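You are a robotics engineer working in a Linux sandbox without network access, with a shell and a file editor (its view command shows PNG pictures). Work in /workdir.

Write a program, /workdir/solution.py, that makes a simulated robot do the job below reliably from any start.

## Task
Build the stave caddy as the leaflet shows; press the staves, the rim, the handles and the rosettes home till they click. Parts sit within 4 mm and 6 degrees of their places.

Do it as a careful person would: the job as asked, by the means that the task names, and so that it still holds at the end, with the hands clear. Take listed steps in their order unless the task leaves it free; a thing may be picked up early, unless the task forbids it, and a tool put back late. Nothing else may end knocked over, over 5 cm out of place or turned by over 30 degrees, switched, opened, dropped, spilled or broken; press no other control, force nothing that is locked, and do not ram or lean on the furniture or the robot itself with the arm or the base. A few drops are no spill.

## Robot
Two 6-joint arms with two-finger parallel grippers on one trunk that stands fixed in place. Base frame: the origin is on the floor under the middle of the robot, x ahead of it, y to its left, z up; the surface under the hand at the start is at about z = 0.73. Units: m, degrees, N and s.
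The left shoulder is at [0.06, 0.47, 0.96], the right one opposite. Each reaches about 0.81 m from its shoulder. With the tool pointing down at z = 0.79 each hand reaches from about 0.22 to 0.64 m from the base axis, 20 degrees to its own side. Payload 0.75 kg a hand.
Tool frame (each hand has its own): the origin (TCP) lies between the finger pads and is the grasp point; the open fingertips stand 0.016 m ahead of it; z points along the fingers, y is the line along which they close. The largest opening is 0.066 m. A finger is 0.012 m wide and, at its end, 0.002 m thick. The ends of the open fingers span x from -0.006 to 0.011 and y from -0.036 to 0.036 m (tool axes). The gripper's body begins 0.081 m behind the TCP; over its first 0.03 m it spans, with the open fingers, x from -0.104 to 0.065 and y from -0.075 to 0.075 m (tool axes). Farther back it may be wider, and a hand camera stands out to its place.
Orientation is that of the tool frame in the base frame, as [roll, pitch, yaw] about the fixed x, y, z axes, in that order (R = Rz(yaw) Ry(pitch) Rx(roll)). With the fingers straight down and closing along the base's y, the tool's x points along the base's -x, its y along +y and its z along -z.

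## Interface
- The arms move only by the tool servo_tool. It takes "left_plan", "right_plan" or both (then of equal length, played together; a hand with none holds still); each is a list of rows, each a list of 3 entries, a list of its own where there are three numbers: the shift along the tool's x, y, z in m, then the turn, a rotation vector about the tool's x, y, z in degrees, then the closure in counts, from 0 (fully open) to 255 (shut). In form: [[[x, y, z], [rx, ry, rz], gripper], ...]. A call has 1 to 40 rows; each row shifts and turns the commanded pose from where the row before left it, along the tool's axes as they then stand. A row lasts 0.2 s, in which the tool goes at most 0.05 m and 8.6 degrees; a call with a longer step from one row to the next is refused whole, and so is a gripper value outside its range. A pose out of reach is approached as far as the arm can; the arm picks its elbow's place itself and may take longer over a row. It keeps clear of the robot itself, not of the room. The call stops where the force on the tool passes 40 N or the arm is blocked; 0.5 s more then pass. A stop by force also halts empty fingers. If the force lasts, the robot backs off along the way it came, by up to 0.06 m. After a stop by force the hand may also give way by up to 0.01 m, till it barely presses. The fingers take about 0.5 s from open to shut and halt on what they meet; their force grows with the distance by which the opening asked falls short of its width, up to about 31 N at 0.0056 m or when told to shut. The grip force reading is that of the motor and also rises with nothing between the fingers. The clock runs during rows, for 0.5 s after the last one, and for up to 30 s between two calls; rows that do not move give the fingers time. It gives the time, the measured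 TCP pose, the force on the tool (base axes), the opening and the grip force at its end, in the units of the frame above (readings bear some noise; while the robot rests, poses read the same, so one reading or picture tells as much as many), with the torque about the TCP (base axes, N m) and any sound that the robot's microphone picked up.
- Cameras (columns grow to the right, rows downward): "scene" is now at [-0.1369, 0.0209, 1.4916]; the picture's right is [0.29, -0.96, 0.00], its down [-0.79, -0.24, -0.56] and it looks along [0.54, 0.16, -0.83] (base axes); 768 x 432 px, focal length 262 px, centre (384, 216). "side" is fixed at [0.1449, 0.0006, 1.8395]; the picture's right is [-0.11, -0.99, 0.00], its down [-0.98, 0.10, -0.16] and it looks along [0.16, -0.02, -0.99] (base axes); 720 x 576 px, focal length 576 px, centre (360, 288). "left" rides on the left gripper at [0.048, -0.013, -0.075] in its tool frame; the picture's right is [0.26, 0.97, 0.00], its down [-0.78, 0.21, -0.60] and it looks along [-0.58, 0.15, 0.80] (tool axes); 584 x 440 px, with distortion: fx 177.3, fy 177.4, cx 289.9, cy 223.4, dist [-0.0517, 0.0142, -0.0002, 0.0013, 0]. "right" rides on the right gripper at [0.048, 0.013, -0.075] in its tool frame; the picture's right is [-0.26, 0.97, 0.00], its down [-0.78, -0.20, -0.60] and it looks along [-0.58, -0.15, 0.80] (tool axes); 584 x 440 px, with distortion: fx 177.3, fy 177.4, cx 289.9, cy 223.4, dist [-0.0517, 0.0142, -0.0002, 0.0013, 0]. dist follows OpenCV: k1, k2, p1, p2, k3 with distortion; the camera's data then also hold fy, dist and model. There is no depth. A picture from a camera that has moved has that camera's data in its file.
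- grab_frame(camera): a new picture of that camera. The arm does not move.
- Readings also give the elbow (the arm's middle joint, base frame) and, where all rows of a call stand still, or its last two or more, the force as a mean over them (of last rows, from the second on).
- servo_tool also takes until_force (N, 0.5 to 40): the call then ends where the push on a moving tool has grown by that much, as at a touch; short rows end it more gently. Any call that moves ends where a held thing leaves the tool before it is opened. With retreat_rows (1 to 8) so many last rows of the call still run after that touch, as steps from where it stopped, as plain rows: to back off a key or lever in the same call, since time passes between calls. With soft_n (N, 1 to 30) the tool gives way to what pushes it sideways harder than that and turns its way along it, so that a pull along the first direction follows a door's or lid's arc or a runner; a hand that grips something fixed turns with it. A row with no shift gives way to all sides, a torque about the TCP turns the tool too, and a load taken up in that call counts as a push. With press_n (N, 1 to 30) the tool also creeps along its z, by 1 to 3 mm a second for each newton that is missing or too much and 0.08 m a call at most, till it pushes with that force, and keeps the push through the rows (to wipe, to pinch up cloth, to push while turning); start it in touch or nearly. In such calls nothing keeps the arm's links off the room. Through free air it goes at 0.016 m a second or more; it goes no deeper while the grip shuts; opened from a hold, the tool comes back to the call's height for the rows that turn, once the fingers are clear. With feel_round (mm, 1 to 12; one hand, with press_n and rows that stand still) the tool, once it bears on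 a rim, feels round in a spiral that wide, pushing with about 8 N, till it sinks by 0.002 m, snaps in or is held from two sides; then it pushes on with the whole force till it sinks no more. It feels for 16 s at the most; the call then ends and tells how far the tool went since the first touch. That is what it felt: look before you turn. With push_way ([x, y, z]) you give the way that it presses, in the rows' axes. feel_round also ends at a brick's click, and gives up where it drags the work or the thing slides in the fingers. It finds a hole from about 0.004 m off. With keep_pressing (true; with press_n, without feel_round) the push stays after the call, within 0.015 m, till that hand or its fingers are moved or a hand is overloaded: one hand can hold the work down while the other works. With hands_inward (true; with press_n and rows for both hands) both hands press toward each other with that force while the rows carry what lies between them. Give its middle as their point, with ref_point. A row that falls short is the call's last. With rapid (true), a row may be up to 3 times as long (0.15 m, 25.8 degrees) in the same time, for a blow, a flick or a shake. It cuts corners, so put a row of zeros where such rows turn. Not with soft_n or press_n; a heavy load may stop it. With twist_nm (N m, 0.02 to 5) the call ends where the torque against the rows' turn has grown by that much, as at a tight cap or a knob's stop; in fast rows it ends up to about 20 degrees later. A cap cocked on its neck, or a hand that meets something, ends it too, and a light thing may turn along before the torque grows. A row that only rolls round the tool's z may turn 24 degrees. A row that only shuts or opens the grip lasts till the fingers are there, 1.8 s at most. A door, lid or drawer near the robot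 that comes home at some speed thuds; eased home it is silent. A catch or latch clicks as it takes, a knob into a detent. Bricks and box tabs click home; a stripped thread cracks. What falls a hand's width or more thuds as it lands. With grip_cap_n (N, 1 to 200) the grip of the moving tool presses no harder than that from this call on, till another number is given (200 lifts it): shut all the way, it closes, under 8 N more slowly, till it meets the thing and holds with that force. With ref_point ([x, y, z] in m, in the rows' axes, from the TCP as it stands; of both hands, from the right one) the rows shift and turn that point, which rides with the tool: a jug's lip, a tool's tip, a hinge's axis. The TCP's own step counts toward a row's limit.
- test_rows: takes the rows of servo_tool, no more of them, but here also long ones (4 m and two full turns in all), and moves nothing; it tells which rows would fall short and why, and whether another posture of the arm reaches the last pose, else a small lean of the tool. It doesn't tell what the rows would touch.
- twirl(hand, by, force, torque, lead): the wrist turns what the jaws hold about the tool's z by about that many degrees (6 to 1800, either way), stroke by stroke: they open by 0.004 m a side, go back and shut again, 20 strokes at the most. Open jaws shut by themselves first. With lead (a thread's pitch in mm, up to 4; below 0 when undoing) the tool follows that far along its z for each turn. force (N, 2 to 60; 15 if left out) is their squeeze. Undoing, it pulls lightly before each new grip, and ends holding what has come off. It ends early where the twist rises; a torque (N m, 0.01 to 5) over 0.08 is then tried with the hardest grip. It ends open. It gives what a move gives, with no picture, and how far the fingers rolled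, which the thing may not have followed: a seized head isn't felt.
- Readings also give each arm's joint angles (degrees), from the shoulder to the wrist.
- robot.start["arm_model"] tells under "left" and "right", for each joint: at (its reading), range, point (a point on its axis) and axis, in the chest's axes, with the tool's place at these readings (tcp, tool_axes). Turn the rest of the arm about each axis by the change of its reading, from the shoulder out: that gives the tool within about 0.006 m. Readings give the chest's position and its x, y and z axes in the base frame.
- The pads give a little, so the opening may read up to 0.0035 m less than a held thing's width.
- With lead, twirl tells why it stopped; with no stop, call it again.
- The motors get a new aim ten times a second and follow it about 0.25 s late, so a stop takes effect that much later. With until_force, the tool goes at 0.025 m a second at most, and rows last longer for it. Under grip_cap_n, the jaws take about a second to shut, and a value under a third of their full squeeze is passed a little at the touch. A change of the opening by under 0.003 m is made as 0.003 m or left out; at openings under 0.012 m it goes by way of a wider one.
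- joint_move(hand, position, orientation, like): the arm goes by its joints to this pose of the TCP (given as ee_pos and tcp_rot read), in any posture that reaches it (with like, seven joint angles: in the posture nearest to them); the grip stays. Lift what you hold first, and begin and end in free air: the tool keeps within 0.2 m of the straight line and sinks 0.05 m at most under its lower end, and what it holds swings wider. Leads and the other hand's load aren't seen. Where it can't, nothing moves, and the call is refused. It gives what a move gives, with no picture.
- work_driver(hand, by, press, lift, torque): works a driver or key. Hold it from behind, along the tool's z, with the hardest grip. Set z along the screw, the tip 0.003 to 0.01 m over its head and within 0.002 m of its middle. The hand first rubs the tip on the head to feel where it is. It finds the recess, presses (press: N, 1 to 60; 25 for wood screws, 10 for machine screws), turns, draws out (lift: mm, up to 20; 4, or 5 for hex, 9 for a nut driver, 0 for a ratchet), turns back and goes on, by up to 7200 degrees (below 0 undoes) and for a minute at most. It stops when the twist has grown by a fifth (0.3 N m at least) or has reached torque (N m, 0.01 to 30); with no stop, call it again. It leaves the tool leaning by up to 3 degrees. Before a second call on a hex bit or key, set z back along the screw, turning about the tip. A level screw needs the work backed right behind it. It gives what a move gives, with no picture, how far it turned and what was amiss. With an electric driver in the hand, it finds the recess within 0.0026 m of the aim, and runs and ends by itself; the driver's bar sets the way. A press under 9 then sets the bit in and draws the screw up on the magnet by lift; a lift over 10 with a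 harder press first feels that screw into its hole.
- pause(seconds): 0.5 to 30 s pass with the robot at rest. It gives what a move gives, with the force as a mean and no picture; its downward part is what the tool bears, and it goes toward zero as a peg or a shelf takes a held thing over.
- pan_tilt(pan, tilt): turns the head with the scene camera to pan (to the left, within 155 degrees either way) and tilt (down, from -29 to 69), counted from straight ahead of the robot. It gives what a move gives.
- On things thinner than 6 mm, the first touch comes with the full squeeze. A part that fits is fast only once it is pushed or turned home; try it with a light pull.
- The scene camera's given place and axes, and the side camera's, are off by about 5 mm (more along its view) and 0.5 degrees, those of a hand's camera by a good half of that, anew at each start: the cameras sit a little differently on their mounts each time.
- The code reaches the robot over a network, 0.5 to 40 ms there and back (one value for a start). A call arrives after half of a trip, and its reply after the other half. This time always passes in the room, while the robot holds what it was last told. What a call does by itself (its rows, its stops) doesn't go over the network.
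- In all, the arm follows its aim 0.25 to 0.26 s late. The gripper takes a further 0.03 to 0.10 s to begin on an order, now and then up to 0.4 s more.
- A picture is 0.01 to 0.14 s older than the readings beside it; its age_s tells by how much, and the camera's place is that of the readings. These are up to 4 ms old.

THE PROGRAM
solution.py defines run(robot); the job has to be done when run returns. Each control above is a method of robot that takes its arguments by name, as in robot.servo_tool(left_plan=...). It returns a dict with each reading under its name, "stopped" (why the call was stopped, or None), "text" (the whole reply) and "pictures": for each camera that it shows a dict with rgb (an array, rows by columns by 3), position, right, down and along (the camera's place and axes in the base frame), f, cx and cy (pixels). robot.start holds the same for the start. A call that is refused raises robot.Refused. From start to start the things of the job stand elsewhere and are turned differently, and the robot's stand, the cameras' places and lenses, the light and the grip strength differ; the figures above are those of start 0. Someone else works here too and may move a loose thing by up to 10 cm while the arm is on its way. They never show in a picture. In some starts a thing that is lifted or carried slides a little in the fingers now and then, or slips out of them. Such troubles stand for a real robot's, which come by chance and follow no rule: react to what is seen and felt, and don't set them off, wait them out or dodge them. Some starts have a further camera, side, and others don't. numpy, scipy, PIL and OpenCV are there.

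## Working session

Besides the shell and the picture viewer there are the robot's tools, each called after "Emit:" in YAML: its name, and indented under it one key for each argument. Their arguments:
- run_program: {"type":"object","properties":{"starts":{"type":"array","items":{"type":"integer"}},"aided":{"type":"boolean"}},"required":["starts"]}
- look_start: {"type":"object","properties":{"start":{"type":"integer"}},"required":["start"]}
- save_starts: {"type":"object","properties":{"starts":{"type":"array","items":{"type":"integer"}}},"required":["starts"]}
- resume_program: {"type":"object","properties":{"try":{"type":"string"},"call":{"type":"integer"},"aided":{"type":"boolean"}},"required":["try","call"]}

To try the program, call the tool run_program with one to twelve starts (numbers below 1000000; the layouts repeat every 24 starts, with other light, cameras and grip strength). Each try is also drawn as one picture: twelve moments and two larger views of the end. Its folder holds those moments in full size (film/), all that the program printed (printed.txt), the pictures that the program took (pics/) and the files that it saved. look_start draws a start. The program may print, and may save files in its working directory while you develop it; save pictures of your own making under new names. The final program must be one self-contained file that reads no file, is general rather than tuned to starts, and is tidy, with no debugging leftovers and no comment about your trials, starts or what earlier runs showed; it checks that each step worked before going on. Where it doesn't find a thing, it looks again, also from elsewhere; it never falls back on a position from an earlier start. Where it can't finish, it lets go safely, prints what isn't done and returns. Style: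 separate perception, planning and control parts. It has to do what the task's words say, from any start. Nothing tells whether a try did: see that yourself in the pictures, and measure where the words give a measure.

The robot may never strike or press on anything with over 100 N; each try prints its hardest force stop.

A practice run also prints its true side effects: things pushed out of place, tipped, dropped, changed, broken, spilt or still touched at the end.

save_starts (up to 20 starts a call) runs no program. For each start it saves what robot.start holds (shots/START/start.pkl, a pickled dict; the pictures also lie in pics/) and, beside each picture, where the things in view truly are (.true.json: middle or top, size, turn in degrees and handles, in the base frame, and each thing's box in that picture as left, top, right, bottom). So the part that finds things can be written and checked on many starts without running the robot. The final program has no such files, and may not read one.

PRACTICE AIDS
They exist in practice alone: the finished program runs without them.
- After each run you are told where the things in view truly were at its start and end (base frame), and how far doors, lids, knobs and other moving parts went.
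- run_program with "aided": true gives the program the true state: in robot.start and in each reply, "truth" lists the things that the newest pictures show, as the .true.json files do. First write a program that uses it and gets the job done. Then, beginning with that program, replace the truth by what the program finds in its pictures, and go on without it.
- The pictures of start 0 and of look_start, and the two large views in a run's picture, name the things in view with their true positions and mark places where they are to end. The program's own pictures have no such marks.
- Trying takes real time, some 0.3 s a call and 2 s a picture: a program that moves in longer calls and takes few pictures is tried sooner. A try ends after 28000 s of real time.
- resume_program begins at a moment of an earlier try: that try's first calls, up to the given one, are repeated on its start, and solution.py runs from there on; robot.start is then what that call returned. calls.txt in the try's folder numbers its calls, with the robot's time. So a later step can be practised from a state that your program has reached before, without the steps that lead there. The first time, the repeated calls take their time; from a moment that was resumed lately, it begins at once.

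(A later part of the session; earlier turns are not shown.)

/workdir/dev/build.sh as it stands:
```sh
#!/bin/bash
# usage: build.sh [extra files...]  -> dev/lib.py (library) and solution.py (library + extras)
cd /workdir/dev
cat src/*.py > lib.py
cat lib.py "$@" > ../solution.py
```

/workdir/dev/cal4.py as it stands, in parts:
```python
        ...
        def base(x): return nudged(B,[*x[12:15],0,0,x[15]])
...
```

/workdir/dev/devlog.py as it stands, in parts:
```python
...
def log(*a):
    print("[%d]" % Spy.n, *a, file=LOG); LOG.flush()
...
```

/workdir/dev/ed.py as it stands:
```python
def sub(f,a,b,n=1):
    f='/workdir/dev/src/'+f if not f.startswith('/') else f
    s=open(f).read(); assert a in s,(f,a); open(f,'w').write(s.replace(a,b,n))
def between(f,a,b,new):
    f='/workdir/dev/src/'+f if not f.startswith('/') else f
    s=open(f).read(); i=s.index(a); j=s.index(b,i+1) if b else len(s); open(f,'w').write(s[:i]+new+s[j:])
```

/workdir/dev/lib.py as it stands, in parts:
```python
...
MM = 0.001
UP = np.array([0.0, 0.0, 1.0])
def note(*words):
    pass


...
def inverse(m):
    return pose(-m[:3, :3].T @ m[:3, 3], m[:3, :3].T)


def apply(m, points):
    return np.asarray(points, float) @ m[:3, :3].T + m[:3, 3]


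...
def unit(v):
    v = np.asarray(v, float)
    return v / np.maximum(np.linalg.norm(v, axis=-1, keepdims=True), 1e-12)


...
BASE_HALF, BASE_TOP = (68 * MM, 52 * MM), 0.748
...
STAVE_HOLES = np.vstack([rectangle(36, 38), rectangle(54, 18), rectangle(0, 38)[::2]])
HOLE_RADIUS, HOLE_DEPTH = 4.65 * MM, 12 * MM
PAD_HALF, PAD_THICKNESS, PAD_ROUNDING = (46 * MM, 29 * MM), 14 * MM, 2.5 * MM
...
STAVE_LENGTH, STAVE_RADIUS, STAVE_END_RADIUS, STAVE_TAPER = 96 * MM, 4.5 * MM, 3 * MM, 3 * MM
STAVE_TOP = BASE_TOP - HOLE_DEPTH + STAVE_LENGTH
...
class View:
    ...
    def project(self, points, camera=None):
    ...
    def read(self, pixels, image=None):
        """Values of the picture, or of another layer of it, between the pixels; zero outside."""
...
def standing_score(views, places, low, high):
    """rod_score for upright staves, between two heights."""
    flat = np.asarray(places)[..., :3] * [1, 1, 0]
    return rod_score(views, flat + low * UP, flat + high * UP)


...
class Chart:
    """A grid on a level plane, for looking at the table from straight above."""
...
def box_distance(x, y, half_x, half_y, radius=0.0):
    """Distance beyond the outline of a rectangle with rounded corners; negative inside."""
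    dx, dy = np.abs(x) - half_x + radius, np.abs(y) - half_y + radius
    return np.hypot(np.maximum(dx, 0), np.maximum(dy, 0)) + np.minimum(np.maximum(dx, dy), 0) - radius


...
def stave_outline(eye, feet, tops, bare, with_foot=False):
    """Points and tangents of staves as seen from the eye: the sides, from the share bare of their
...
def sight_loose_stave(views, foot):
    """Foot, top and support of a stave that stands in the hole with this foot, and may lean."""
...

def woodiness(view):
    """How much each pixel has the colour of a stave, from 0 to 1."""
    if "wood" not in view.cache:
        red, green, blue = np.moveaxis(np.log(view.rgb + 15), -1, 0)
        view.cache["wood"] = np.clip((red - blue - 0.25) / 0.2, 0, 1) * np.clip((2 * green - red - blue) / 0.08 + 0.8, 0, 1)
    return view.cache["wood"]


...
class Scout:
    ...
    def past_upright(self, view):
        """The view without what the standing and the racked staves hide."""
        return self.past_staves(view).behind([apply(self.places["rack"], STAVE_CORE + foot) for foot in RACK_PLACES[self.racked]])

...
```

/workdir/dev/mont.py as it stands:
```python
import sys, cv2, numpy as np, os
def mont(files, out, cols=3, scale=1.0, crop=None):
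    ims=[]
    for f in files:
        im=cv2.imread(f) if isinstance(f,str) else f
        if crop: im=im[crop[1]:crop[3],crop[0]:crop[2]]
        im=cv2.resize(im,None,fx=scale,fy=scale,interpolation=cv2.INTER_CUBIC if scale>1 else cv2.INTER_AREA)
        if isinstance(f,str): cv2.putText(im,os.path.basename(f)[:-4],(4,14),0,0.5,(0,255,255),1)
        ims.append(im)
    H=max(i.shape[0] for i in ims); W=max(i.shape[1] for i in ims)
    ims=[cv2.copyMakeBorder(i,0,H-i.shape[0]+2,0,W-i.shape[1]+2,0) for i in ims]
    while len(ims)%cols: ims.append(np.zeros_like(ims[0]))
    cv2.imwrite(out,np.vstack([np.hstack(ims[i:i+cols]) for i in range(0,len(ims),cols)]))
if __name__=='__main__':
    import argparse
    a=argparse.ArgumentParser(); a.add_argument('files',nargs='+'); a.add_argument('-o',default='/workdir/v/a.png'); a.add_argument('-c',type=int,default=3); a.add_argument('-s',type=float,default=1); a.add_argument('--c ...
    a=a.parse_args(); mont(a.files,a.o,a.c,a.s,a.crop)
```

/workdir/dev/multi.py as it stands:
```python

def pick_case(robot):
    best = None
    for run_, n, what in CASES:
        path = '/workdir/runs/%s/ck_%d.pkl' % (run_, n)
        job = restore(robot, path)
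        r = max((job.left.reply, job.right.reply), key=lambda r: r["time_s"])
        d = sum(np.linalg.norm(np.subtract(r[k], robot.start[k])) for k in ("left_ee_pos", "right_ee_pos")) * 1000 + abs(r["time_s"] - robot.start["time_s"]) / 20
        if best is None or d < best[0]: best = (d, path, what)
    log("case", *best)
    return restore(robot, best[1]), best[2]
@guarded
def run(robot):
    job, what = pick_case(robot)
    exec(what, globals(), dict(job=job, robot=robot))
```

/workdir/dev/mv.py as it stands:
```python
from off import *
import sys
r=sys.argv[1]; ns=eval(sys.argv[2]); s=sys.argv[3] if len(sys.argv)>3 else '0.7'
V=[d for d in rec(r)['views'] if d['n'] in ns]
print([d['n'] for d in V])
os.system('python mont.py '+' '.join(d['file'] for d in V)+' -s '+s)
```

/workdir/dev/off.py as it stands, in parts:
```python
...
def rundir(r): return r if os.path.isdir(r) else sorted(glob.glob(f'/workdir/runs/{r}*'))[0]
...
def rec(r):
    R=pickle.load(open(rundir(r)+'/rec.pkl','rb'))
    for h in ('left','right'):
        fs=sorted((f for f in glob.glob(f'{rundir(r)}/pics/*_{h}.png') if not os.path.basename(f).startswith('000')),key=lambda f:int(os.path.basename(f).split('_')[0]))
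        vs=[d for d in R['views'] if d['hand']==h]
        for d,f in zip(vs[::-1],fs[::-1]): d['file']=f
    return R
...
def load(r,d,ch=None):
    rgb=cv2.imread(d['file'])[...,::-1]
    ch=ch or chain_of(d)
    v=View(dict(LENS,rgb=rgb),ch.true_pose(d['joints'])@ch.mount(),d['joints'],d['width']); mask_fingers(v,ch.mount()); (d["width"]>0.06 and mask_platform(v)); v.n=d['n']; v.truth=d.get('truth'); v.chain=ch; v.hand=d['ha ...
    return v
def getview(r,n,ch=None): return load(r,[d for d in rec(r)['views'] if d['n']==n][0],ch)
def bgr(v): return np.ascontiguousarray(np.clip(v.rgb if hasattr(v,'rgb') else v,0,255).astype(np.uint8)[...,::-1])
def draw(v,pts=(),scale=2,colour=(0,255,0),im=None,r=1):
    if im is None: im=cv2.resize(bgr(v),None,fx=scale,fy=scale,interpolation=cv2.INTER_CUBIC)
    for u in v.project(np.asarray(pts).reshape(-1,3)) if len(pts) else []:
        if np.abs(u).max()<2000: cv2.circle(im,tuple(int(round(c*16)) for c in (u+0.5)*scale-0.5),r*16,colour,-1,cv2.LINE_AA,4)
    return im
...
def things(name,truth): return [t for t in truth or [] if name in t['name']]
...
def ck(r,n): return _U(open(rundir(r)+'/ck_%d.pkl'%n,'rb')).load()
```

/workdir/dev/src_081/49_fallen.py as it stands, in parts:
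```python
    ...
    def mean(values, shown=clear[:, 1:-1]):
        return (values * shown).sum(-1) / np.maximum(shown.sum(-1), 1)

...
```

```bash
cd /workdir/dev; cat > /tmp/a.py <<'E'
from off import *
for r in "075_start105 075_start107 075_start97 079_start121 079_start124 079_start130 079_start131 087_start145 087_start207 087_start263 087_start299".split():
    try: C=pickle.load(open(rundir(r)+'/rec.pkl','rb'))['calls']
    except Exception as e: print(r,e); continue
    for i,(n,name,kw,x) in enumerate(C):
        if 'left the tool' in str(x.get('stopped')):
            h='left' if '(left' in x['stopped'] else 'right'
            j=i-1
            while C[j][1]=='grab_frame' or C[j][3][h+'_width']<(0.016 if '130' not in r and '263' not in r else 0.036): j-=1
            g=C[j+1][3]
            print(r,n,x['stopped'][:18],'calls',i-j-1,'dt',round(x['time_s']-g['time_s'],1),'from',g[h+'_ee_pos'],'at',x[h+'_ee_pos'],x.get('heard'))
E
./py /tmp/a.py; sed -n 108,120p src/00_head.py; cat src/10_robot.py | sed -n 1,80p
```

```text
075_start105 283 stopped in row 6 ( calls 2 dt 4.2 from [0.6714, -0.2769, 0.8265] at [0.6012, -0.2099, 0.9445] thud
075_start107 481 stopped in row 4 ( calls 5 dt 8.9 from [0.2571, 0.3304, 0.7569] at [0.3018, 0.3296, 0.7873] None
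075_start97 566 stopped in row 4 ( calls 0 dt 0.0 from [0.48, 0.2681, 0.7533] at [0.48, 0.2681, 0.7533] None
075_start97 661 stopped in row 4 ( calls 5 dt 7.2 from [0.2329, 0.4657, 0.7559] at [0.234, 0.464, 0.7571] None
075_start97 793 stopped in row 4 ( calls 2 dt 3.0 from [0.3339, 0.2369, 0.7526] at [0.3345, 0.2366, 0.7526] None
079_start121 422 stopped in row 9 ( calls 2 dt 4.3 from [0.4729, -0.3519, 0.8263] at [0.3965, -0.1929, 0.9421] thud
079_start124 495 stopped in row 16  calls 5 dt 12.6 from [0.5225, 0.4313, 0.7545] at [0.3816, 0.1272, 0.9406] None
079_start124 529 stopped in row 2 ( calls 0 dt 0.0 from [0.3898, 0.1389, 0.7532] at [0.3898, 0.1389, 0.7532] None
079_start130 703 stopped in row 7 ( calls 2 dt 4.3 from [0.5708, -0.3616, 0.7673] at [0.5042, -0.2726, 0.9134] thud
079_start131 573 stopped in row 5 ( calls 3 dt 5.1 from [0.2601, 0.3275, 0.7568] at [0.3021, 0.3268, 0.7862] None
087_start145 562 stopped in row 4 ( calls 11 dt 16.8 from [0.2333, 0.4693, 0.756] at [0.2541, 0.4677, 0.7853] None
087_start145 584 stopped in row 4 ( calls 7 dt 10.3 from [0.2442, 0.4652, 0.7557] at [0.2432, 0.4657, 0.7564] None
087_start207 158 stopped in row 6 ( calls 4 dt 8.9 from [0.5769, -0.323, 0.8268] at [0.3532, -0.0165, 0.8735] None
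087_start207 243 stopped in row 4 ( calls 17 dt 30.9 from [0.3634, -0.3159, 0.7599] at [0.3282, -0.0663, 0.7991] None
087_start207 298 stopped in row 7 ( calls 4 dt 8.9 from [0.5788, -0.3729, 0.8276] at [0.3539, -0.0143, 0.8741] None
087_start263 579 stopped in row 13  calls 2 dt 5.5 from [0.3245, -0.2877, 0.7578] at [0.3217, -0.0286, 0.9236] None
087_start299 531 stopped in row 4 ( calls 5 dt 8.9 from [0.2572, 0.3304, 0.7569] at [0.3009, 0.3313, 0.7867] None

def tilt_of(m):
    return np.degrees(np.arccos(np.clip(m[2, 2], -1, 1)))


def wrap(angle, period=360.0):
    return (angle + period / 2) % period - period / 2


def hand_down(yaw, lean=0.0, lean_to=None):
    """Tool rotation with the camera facing along yaw and the fingers leaning towards lean_to."""
    across = heading((yaw if lean_to is None else lean_to) - 90)
    return from_rotvec(lean * across) @ spin(2, yaw) @ np.diag([-1.0, 1.0, -1.0])

# ======================================================================================
# Kinematics
# ======================================================================================

UPPER_ARM, FOREARM, HAND = np.array([0.06, 0.0, 0.3]), 0.3, 0.1995
FLANGE = np.array([[0.0, 0.0, 1.0], [0.0, 1.0, 0.0], [-1.0, 0.0, 0.0]])
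JOINT_LOW = np.array([-150.0, -60.0, 30.0, -80.0, 8.0, -168.0])
JOINT_HIGH = np.array([150.0, 67.0, 160.0, 80.0, 120.0, 168.0])


class Chain:
    """One arm's links, with the offsets of its joints and the mount of its camera."""

    def __init__(self, name):
        self.side = 1.0 if name == "right" else -1.0
        self.shoulder = np.array([0.06, -0.47 * self.side, 0.96])
        place = np.array([0.0483, 0.0128 * self.side, -0.0742])
        along = unit([-0.5768, -0.1528 * self.side, 0.8025])
        right = unit(np.cross(UP, along)) * -1.0
        self.nominal_mount = pose(place, np.column_stack([right, np.cross(along, right), along]))
        self.offsets = np.zeros(6)
        self.mount_error = np.zeros(6)

    def mount(self, error=None):
        """The camera's pose in the tool frame."""
        error = self.mount_error if error is None else error
        nominal = self.nominal_mount
        return pose(nominal[:3, 3] + error[:3] * MM, nominal[:3, :3] @ from_rotvec(error[3:]))

    def links(self, q):
        """Tool pose, and a point and the direction of each joint's axis."""
        s = self.side
        waist = spin(2, s * q[0])
        elbow = self.shoulder + waist @ spin(1, q[1]) @ UPPER_ARM
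        fore = waist @ spin(1, q[1] + q[2] - 90)
        wrist = elbow + FOREARM * fore[:, 0]
        rolled = fore @ spin(0, s * q[3])
        hand = rolled @ spin(1, q[4]) @ spin(0, s * q[5])
        points = np.array([self.shoulder, self.shoulder, elbow, elbow, wrist, wrist])
        axes = np.array([s * UP, waist[:, 1], waist[:, 1], s * fore[:, 0], rolled[:, 1], s * hand[:, 0]])
        return pose(wrist + HAND * hand[:, 0], hand @ FLANGE), points, axes

    def forward(self, q):
        return self.links(q)[0]

    def levers(self, q, point):
        """Speed of a point that rides with the tool, per radian of each joint (6 x 3)."""
        _, points, axes = self.links(q)
        return np.cross(axes, point - points)

    def solve(self, tool):
        """Joint angles for a tool pose, elbow up; a pose beyond the reach is drawn in towards the shoulder."""
        s = self.side
        w = tool[:3, 3] - HAND * tool[:3, 2] - self.shoulder
        upper = np.linalg.norm(UPPER_ARM)
        crank = np.degrees(np.arctan2(UPPER_ARM[0], UPPER_ARM[2]))
        span = np.clip(np.linalg.norm(w), 0.05, upper + FOREARM - 3 * MM)
        lift = np.degrees(np.arccos((upper ** 2 + span ** 2 - FOREARM ** 2) / (2 * upper * span)))
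        bend = np.degrees(np.arccos((span ** 2 - upper ** 2 - FOREARM ** 2) / (2 * upper * FOREARM)))
        q1 = np.degrees(np.arctan2(np.hypot(w[0], w[1]), w[2])) - lift - crank
        q2 = bend + crank
        m = (spin(2, bearing(w)) @ spin(1, q1 + q2 - 90)).T @ tool[:3, :3] @ FLANGE.T
        wrist = np.degrees([s * np.arctan2(m[1, 0], -m[2, 0]), np.arccos(np.clip(m[0, 0], -1, 1)),
                            s * np.arctan2(m[0, 1], m[0, 2])])
        return np.array([s * bearing(w), q1, q2, *wrist])

    def true_pose(self, q):
        """Where the tool truly is when the motors read q."""
        return self.forward(q + self.offsets)

    def joints_for(self, tool):
        """What the motors read when the tool truly is at this pose."""
        return self.solve(tool) - self.offsets

    def margin(self, tool):
        """Degrees between a pose and the nearest end of a joint's useful range."""
        q = self.joints_for(tool)
        return min((q - JOINT_LOW).min(), (JOINT_HIGH - q).min())
```

```bash
cd /workdir/dev; grep -v "caddy\|checkpoint" ../runs/087_start299/log.txt | awk -F'[][]' '$2>=515 && $2<=550' | cut -c1-170; grep -v "caddy\|checkpoint" ../runs/087_start145/log.txt | awk -F'[][]' '$2>=540 && $2<=600' | cut -c1-170; ./py mv.py 087_start299 "range(515,545)" 0.7; cat tr.py
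```

```text
[518] band grip [229.02 378.49 738.  ] 0.0 16.0 [-19.69  48.    15.78]
[520] band again [-1.72 -1.26  0.  ] 0.797
[524] reached [ 1.7   0.93 -0.21]
[525] band reached [ 1.74  1.37 -2.32]
[526] band play 0.009 0.007
[528] band play 0.007 0.007
[529] rolled 0.007
[531]    >> stopped in row 4 (left hand): the held thing left the tool; the commanded pose is now the measured one
[531] TROUBLE the left arm was stopped: stopped in row 4 (left hand): the held thing left the tool; the commanded pose is now the measured one
[534] TRUTH False False [([0.308, -0.022, 0.757], -13.0, 0)]
[534] RESYNC left [ 0.06  0.07  0.18 -0.01  0.11  0.15 -0.07  0.04  0.12  0.01  0.13 -0.02]
[540] band grip [273.9  379.05 738.  ] 0.0 0.0 [-18.   48.   15.6]
[542] band again [-0.87 -0.82  0.  ] 0.804
[545] reached [ 0.09  0.92 -0.75]
[546] band reached [ 0.42 -0.42 -0.17]
[547] band play 0.008 0.007
[549] band play 0.008 0.007
[544] band grip [243.35 412.72 738.  ] 0.0 24.0 [-13.99  48.    15.39]
[546] band again [ 2.83 -0.72  0.  ] 0.736
[549] reached [-3.12 -0.63 -1.43]
[550] band reached [-2.04 -0.35 -4.79]
[551] band play 0.008 0.007
[553] band play 0.008 0.007
[555] band play 0.009 0.007
[557] band play 0.009 0.007
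[559] band play 0.008 0.007
[560] rolled 0.007
[562]    >> stopped in row 4 (left hand): the held thing left the tool; the commanded pose is now the measured one
[562] TROUBLE the left arm was stopped: stopped in row 4 (left hand): the held thing left the tool; the commanded pose is now the measured one
[565] TRUTH False False [([0.303, 0.007, 0.757], 169.0, 0)]
[565] RESYNC left [ 0.    0.13  0.3   0.04  0.02 -0.07 -0.01 -0.08  0.18  0.02  0.03 -0.02]
[571] band grip [261.41 411.63 738.  ] 0.0 16.0 [-16.31  48.    15.78]
[573] band again [ 1.68 -0.16  0.  ] 0.692
[575] reached [-0.19  0.08  0.16]
[576] band reached [ 0.67  0.45 -3.31]
[577] band play 0.009 0.007
[579] band play 0.008 0.007
[581] band play 0.008 0.007
[583] band play 0.007 0.007
[584]    >> stopped in row 4 (left hand): the held thing left the tool; the commanded pose is now the measured one
[584] TROUBLE the left arm was stopped: stopped in row 4 (left hand): the held thing left the tool; the commanded pose is now the measured one
[587] TRUTH False False [([0.303, 0.007, 0.757], 169.0, 0)]
[587] RESYNC left [-0.    0.13  0.3   0.06  0.06 -0.17 -0.01 -0.07  0.19  0.01  0.03 -0.02]
[593] band grip [271.54 412.22 738.  ] 0.0 16.0 [-16.31  48.    15.78]
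[595] band again [0.13 0.14 0.  ] 0.766
[598] reached [ 0.49  0.3  -0.35]
[599] band reached [ 1.6   0.31 -3.35]
[600] band play 0.009 0.007
[516, 518, 520, 538, 540, 542]
# usage: tr.py RUN name : prints changes of true poses
import pickle,sys,glob,numpy as np
r=sorted(glob.glob('/workdir/runs/%s*'%sys.argv[1]))[0]; R=pickle.load(open(r+'/rec.pkl','rb')); seen=[]
lo,hi=(int(a) for a in sys.argv[3:5]) if len(sys.argv)>3 else (0,9999)
for d in R['views']:
    for t in d['truth'] or []:
        if sys.argv[2] in t['name']:
            k=np.r_[np.array(t['centre'])*1000/3,t['tilt']/3]
            if not any(np.abs(k-s).max()<1 for s in seen):
                seen.append(k)
                if lo<=d['n']<=hi: print(d['n'],t['centre'],t['yaw'],t['tilt'])
```

View /workdir/v/a.png

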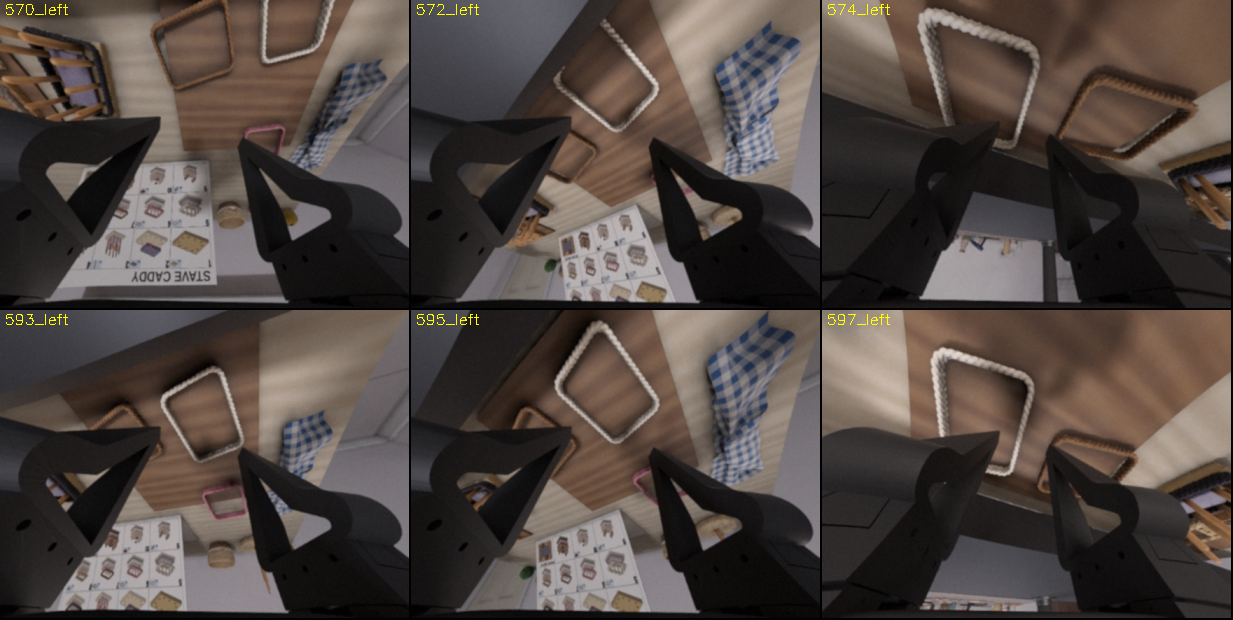

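```bash
cd /workdir/dev; cat > /tmp/e.py <<'E'
from ed import *
sub('49_fallen.py','def woodiness(view):','''def find_stray_stave(views, base):
    """The foot of a stave that has stayed upright on the pad, on the base or in a hole of it; None if the views show none."""
    points = Chart(base[:2, 3], 0.08, BASE_TOP, MM).points.reshape(-1, 3)
    local = apply(inverse(base), points)
    scores = standing_score(views, points, BASE_TOP + 0.02, STAVE_TOP - 0.004) * (box_distance(*local.T[:2], *BASE_HALF) < 0)
    best = scores.argmax()
    on_pad = box_distance(*local[best, :2], *PAD_HALF) < 0
    in_hole = np.linalg.norm(STAVE_HOLES - local[best], axis=1).min() < HOLE_RADIUS
    foot = points[best] + (on_pad * PAD_THICKNESS - in_hole * HOLE_DEPTH) * UP
    _, top, backing = sight_loose_stave(views, foot)
    note("stray?", local[best] / MM, scores[best], (top - foot) / MM, backing)
    return top - STAVE_LENGTH * UP if scores[best] > 0.25 and backing > 0.45 else None


def woodiness(view):''')
E
./py /tmp/e.py; ./build.sh; cat > /tmp/a.py <<'E'
from off import *
import lib,re
lib.note=lambda *a: print('   ',*[round(float(x),2) if isinstance(x,(float,np.floating)) else x for x in a])
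for r in ['087_start207']+['081_start%d'%s for s in range(144,156) if s!=145]:
    L=open(rundir(r)+'/log.txt').read()
    for n in [int(x) for x in re.findall(r'\[(\d+)\] checkpoint seek',L)][:4]:
        job=ck(r,n); V=[d for d in rec(r)['views'] if d['n']>n][:8]
        if 'stave' in job.places: V=V[4:]
        vs=[job.past_upright(load(r,d)) for d in V[:4]]
        print(r,n,[(t['centre'],t['tilt']) for t in things('stave',vs[0].truth) if not 0.78<t['centre'][2]<0.79],end='')
        find_stray_stave(vs,job.places['base'])
E
./py /tmp/a.py
```

```text
087_start207 166 [([0.426, -0.037, 0.752], 113)]    stray? [-67.97 -47.64   0.  ] 0.12 [ 20.34 -11.27  93.14] 0.25
087_start207 202 [([0.387, -0.346, 0.743], 90)]    stray? [-31.53  29.63   0.  ] 0.09 [-7.45 -0.7  95.71] 0.04
087_start207 306 [([0.351, -0.013, 0.81], 1)]    stray? [0.75 1.2  0.  ] 0.59 [-0.41 -1.41 95.99] 0.15
087_start207 407 [([0.351, -0.013, 0.81], 1)]    stray? [ 3.82 -3.23  0.  ] 0.51 [-1.82  0.99 95.98] 0.11
081_start144 150 [([0.303, -0.018, 0.81], 0)]    stray? [-1.2   0.75  0.  ] 0.54 [-0.96 -0.18 96.  ] 0.78
081_start144 237 [([0.303, -0.018, 0.81], 0)]    stray? [-2.17  0.53  0.  ] 0.54 [ 0.07  0.33 96.  ] 0.76
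081_start144 319 [([0.303, -0.018, 0.81], 0)]    stray? [-19.49  44.78   0.  ] 0.46 [-3.07 18.98 94.05] 0.51
081_start144 428 [([0.303, -0.018, 0.81], 0)]    stray? [-2.98  8.55  0.  ] 0.55 [ 2.35 -4.01 95.89] 0.5
081_start146 143 [([0.315, -0.025, 0.81], 3)]    stray? [-0.99 -0.17  0.  ] 0.58 [-0.88 -1.95 95.98] 0.72
081_start146 252 [([0.315, -0.025, 0.81], 3)]    stray? [-0.99 -0.17  0.  ] 0.54 [-0.88 -2.07 95.97] 0.77
081_start146 355 [([0.315, -0.025, 0.81], 3)]    stray? [-0.99 -0.17  0.  ] 0.55 [-0.91 -2.08 95.97] 0.78
081_start146 460 [([0.315, -0.025, 0.81], 3)]    stray? [-0.99 -0.17  0.  ] 0.55 [-0.94 -2.05 95.97] 0.75
081_start147 153 [([0.439, -0.041, 0.739], 96)]    stray? [-37.97  50.36   0.  ] 0.07 [  1.71 -11.12  95.34] 0.13
081_start147 186 [([0.295, -0.298, 0.742], 90)]    stray? [60.27 49.24  0.  ] 0.12 [-4.9   1.12 95.87] 0.06
081_start147 376 [([0.341, 0.062, 0.753], 115)]    stray? [34.65 39.04  0.  ] 0.18 [-15.07  -6.44  94.59] 0.16
081_start147 418 [([0.446, 0.017, 0.734], 90)]    stray? [-64.92  50.63   0.  ] 0.08 [ 0.13 -0.07 96.  ] 0.3
081_start148 140 [([0.322, -0.078, 0.735], 90)]    stray? [-34.51 -35.07   0.  ] 0.14 [-1.19 10.72 95.39] 0.04
081_start148 176 [([0.374, -0.326, 0.742], 90)]    stray? [53.99 25.66  0.  ] 0.08 [ 0.76  5.99 95.81] 0.08
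081_start148 330 [([0.365, -0.073, 0.735], 90)]    stray? [67.97 -9.82  0.  ] 0.14 [ 1.23  0.74 95.99] 0.03
081_start148 374 [([0.365, -0.073, 0.735], 90)]    stray? [67.66 51.6   0.  ] 0.12 [ 2.99 -1.36 95.94] 0.13
081_start149 137 [([0.382, -0.025, 0.766], 90)]    stray? [-64.34 -43.92   0.  ] 0.08 [-0.28  0.33 96.  ] 0.17
081_start149 169 [([0.391, -0.357, 0.743], 90)]    stray? [-43.49  48.31   0.  ] 0.16 [-5.41  7.87 95.52] 0.21
081_start149 265 [([0.396, -0.417, 0.742], 90)]    stray? [-30.73 -15.76   0.  ] 0.13 [  6.   -12.28  95.02] 0.44
081_start149 395 [([0.359, 0.03, 0.756], 119)]    stray? [-27.46 -50.73   0.  ] 0.22 [-0.09 -0.46 96.  ] 0.15
081_start150 118 [([0.328, -0.039, 0.766], 90)]    stray? [-67.35 -42.01   0.  ] 0.09 [ 2.28 -1.72 95.96] 0.13
081_start150 151 [([0.339, -0.355, 0.742], 90)]    stray? [-40.    36.02   0.  ] 0.09 [-0.52 -0.07 96.  ] 0.04
081_start150 346 [([0.389, -0.155, 0.755], 93)]    stray? [-39.88 -27.54   0.  ] 0.23 [-0.8  -0.44 96.  ] 0.11
081_start150 484 [([0.341, -0.353, 0.743], 90)]    stray? [-44.03  17.64   0.  ] 0.21 [ 6.2   0.72 95.8 ] 0.03
081_start151 108 [([0.504, 0.079, 0.735], 90)]    stray? [66.25 39.03  0.  ] 0.1 [ 1.78 -2.09 95.96] 0.17
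081_start151 145 [([0.462, -0.019, 0.735], 90)]    stray? [ 23.23 -45.68   0.  ] 0.04 [ 1.63  1.8  95.97] 0.04
081_start151 349 [([0.517, -0.288, 0.765], 76)]    stray? [-35.52 -36.32   0.  ] 0.18 [ 9.65 -1.36 95.5 ] 0.26
081_start151 402 [([0.343, -0.438, 0.743], 90)]    stray? [ 25.81 -39.29   0.  ] 0.1 [ 1.14 -1.22 95.99] 0.06
081_start152 147 [([0.29, -0.031, 0.758], 110)]    stray? [ -4.99 -31.81   0.  ] 0.14 [ 3.49  9.39 95.48] 0.3
081_start152 181 [([0.279, -0.297, 0.742], 90)]    stray? [ 52.51 -45.74   0.  ] 0.1 [ 0.44  0.64 96.  ] 0.1
081_start152 212 [([0.32, -0.286, 0.743], 90)]    stray? [-47.   -27.73   0.  ] 0.09 [-0.66  1.29 95.99] 0.04
081_start152 282 [([0.308, -0.032, 0.752], 90)]    stray? [-10.03 -45.93   0.  ] 0.18 [ 21.88 -18.12  91.7 ] 0.32
081_start153 180 [([0.469, -0.094, 0.749], 109)]    stray? [  8.27 -45.43   0.  ] 0.08 [ 6.6   3.79 95.7 ] 0.24
081_start153 215 [([0.442, -0.405, 0.742], 90)]    stray? [-66.15  41.01   0.  ] 0.17 [-1.25 -0.21 95.99] 0.15
081_start153 351 [([0.4, -0.161, 0.735], 90)]    stray? [-11.48   8.38   0.  ] 0.1 [-0.  0. 96.] 0.0
081_start154 182 [([0.472, -0.15, 0.76], 73)]    stray? [67.63 46.11  0.  ] 0.14 [ 1.9  -2.57 95.95] 0.24
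081_start154 275 [([0.457, -0.156, 0.76], 77)]    stray? [-37.62 -37.35   0.  ] 0.24 [-1.55  0.01 95.99] 0.08
081_start154 392 [([0.459, -0.151, 0.761], 69)]    stray? [-37.22 -40.24   0.  ] 0.16 [-0.28 -0.05 96.  ] 0.04
081_start154 506 [([0.331, -0.306, 0.742], 90)]    stray? [44.57 51.52  0.  ] 0.11 [-4.27  2.89 95.86] 0.04
081_start155 116 [([0.272, -0.075, 0.734], 90)]    stray? [-31.63  51.18   0.  ] 0.05 [  1.78 -16.01  94.64] 0.16
081_start155 137 [([0.272, -0.075, 0.734], 90)]    stray? [ -1.33 -31.75   0.  ] 0.05 [-2.04 -0.82 95.97] 0.23
081_start155 210 [([0.272, -0.075, 0.734], 90)]    stray? [ -0.98 -22.54   0.  ] 0.08 [ 2.73 -1.42 95.95] 0.14
081_start155 231 [([0.272, -0.075, 0.734], 90)]    stray? [ -0.01 -22.36   0.  ] 0.05 [ 3.23 -0.95 95.94] 0.2
```

```bash
cd /workdir/dev; cat > /tmp/e.py <<'E'
from ed import *
sub('49_fallen.py','''    scores = standing_score(views, points, BASE_TOP + 0.02, STAVE_TOP - 0.004) * (box_distance(*local.T[:2], *BASE_HALF) < 0)
    best = scores.argmax()
''','''    scores = np.mean([standing_score([view], points, BASE_TOP + 0.02, STAVE_TOP - 0.004) for view in views], 0)
    best = np.argmax(scores * (box_distance(*local.T[:2], *BASE_HALF) < 0))
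''')
E
./py /tmp/e.py; ./build.sh; ./py /tmp/a.py | awk '/0.81\]/ || $0 ~ /\] 0\.[2-9][0-9]* \[/'; cat > /tmp/b.py <<'E'
from off import *
r,n='087_start207',306
job=ck(r,n); V=[d for d in rec(r)['views'] if d['n']>n][:8]
if 'stave' in job.places: V=V[4:]
vs=[job.past_upright(load(r,d)) for d in V[:4]]
foot=apply(job.places['base'],(0.00075,0.0012,0.014)); f,t,b=sight_loose_stave(vs,foot)
ims=[draw(v,stave_outline(v.eye,f,t,0.2)[0],scale=3)[:500,560:1180] for v in vs]
cv2.imwrite('/workdir/v/a.png',np.vstack([np.hstack(ims[:2]),np.hstack(ims[2:])]))
E
./py /tmp/b.py
```

```text
087_start207 306 [([0.351, -0.013, 0.81], 1)]    stray? [0.75 1.2  0.  ] 0.15 [-0.41 -1.41 95.99] 0.15
087_start207 407 [([0.351, -0.013, 0.81], 1)]    stray? [ 3.82 -3.23  0.  ] 0.13 [-1.82  0.99 95.98] 0.11
081_start144 150 [([0.303, -0.018, 0.81], 0)]    stray? [-1.2   0.75  0.  ] 0.54 [-0.96 -0.18 96.  ] 0.78
081_start144 237 [([0.303, -0.018, 0.81], 0)]    stray? [-2.17  0.53  0.  ] 0.54 [ 0.07  0.33 96.  ] 0.76
081_start144 319 [([0.303, -0.018, 0.81], 0)]    stray? [-19.49  44.78   0.  ] 0.12 [-3.07 18.98 94.05] 0.51
081_start144 428 [([0.303, -0.018, 0.81], 0)]    stray? [-2.98  8.55  0.  ] 0.14 [ 2.35 -4.01 95.89] 0.5
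081_start146 143 [([0.315, -0.025, 0.81], 3)]    stray? [-0.99 -0.17  0.  ] 0.58 [-0.88 -1.95 95.98] 0.72
081_start146 252 [([0.315, -0.025, 0.81], 3)]    stray? [-0.99 -0.17  0.  ] 0.54 [-0.88 -2.07 95.97] 0.77
081_start146 355 [([0.315, -0.025, 0.81], 3)]    stray? [-0.99 -0.17  0.  ] 0.55 [-0.91 -2.08 95.97] 0.78
081_start146 460 [([0.315, -0.025, 0.81], 3)]    stray? [-0.99 -0.17  0.  ] 0.55 [-0.94 -2.05 95.97] 0.75
```

View /workdir/v/a.png

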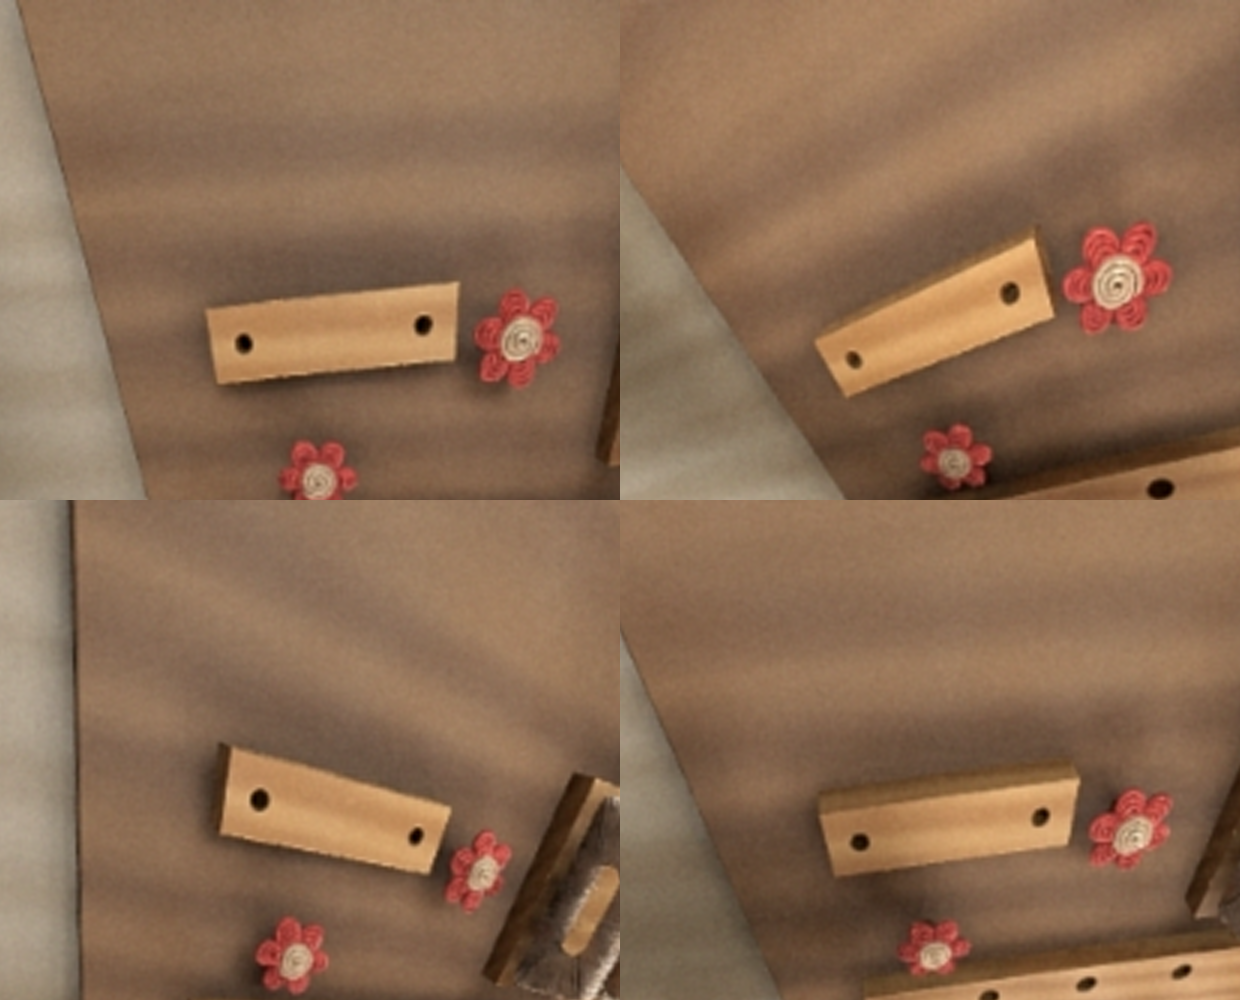

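```bash
cd /workdir/dev; cat > /tmp/b.py <<'E'
from off import *
r='087_start5002'
ims=[]
for n,p in [(780,(0.3974,-0.3386,0.756)),(806,(0.567,-0.3628,0.756)),(808,(0.567,-0.3628,0.756))]+[(n,(0.476,-0.359,0.748)) for n in (815,817,819,821,823,1189,1191,1193,1233)]:
    v=getview(r,n); u=v.project(np.array(p)); d=np.linalg.norm(v.eye-p); h=max(int(177*0.03/d*1.3),8)
    c=cv2.getRectSubPix(bgr(v),(2*h,2*h),tuple(map(float,u))); ims.append(cv2.resize(c,(300,300),interpolation=cv2.INTER_CUBIC)); print(n,d,v.read(u), unit(v.eye-p))
cv2.imwrite('/workdir/v/a.png',np.vstack([np.hstack(ims[k:k+4]) for k in (0,4,8)]))
E
./py /tmp/b.py; grep gains ../runs/087*/log.txt | sed 's/.*start//; s/.log.txt//' | paste - -
```

```text
780 0.12488516649148511 [162.75 126.85 105.  ] [-0.37 -0.02  0.93]
806 0.2317043088824993 [125.97  94.02  75.94] [-0.08 -0.01  1.  ]
808 0.24262663023556674 [152.35 118.13  98.41] [-0.37 -0.02  0.93]
815 0.24880042442434747 [156.38 112.11  80.8 ] [0.27 0.01 0.96]
817 0.25022571560881696 [163.64 112.26  76.95] [-0.35 -0.03  0.94]
819 0.2508438736982933 [144.69  98.61  67.87] [ 0.27 -0.03  0.96]
821 0.24217056805585346 [158.43 110.06  75.46] [-0.28 -0.05  0.96]
823 0.29599911833339604 [143.87 100.78  70.68] [ 0.21 -0.04  0.98]
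1189 0.301045514984688 [137.7   95.13  65.86] [-0.17 -0.25  0.95]
1191 0.251072918531591 [153.41 106.94  73.  ] [-0.35 -0.06  0.93]
1193 0.13096178865186656 [131.08  89.55  59.58] [-0.36  0.03  0.93]
1233 0.13456051744807443 [141.09  95.36  61.79] [-0.37 -0.02  0.93]
145:[26] gains [1. 1. 1.]	145:[41] gains [1.06 1.   0.95]
207:[22] gains [1. 1. 1.]	207:[39] gains [1.02 1.   1.02]
227:[18] gains [1.   1.   1.05]	227:[35] gains [0.96 1.   1.08]
239:[18] gains [1.   1.   1.02]	239:[35] gains [1. 1. 1.]
243:[20] gains [0.96 1.   1.06]	243:[37] gains [0.91 1.   1.11]
259:[18] gains [0.92 1.   1.04]	259:[35] gains [0.88 1.   1.08]
263:[18] gains [1.   1.   0.96]	263:[35] gains [1.   1.   0.95]
264:[18] gains [1.02 1.   1.  ]	264:[35] gains [1.   1.   1.01]
276:[18] gains [1.04 1.   0.94]	276:[35] gains [1.07 1.   0.93]
280:[18] gains [0.94 1.   1.  ]	280:[35] gains [0.97 1.   0.99]
299:[18] gains [0.98 1.   0.97]	299:[35] gains [1.05 1.   0.92]
5002:[18] gains [0.99 1.   0.96]	5002:[35] gains [0.93 1.   0.98]
```

View /workdir/v/a.png

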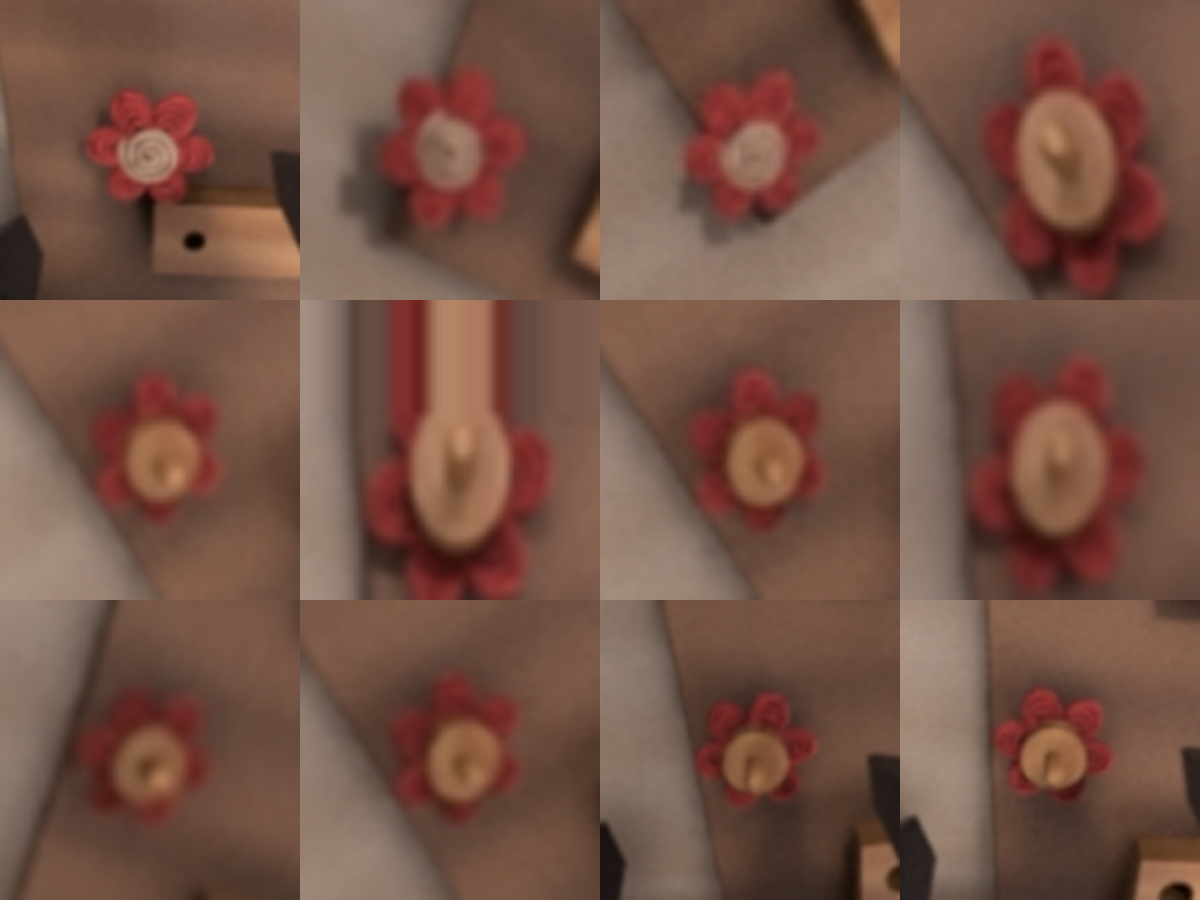

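```bash
cd /workdir/dev; wc -l src/*.py; cat build.sh mres.sh; cat ed.py
```

```text
   120 src/00_head.py
    64 src/05_kit.py
    80 src/10_robot.py
   201 src/20_view.py
   105 src/30_holes.py
    50 src/35_calib.py
   192 src/40_edges.py
    19 src/41_table.py
    83 src/42_staves.py
    50 src/43_pad.py
   166 src/44_bands.py
    51 src/46_rim.py
   161 src/47_handle.py
    36 src/48_caddy.py
   102 src/49_fallen.py
   238 src/50_control.py
   294 src/60_plan.py
   332 src/70_job.py
   559 src/80_steps.py
   211 src/82_top.py
    16 src/90_run.py
  3130 total
#!/bin/bash
# usage: build.sh [extra files...]  -> dev/lib.py (library) and solution.py (library + extras)
cd /workdir/dev
cat src/*.py > lib.py
cat lib.py "$@" > ../solution.py
#!/bin/bash
# usage: mres.sh "CASES list" [extra scripts]
cd /workdir/dev; echo "CASES = $1" > ckname.py; shift; ./build.sh devlog.py ckname.py "$@" multi.py && python -c "import lib"
def sub(f,a,b,n=1):
    f='/workdir/dev/src/'+f if not f.startswith('/') else f
    s=open(f).read(); assert a in s,(f,a); open(f,'w').write(s.replace(a,b,n))
def between(f,a,b,new):
    f='/workdir/dev/src/'+f if not f.startswith('/') else f
    s=open(f).read(); i=s.index(a); j=s.index(b,i+1) if b else len(s); open(f,'w').write(s[:i]+new+s[j:])
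```

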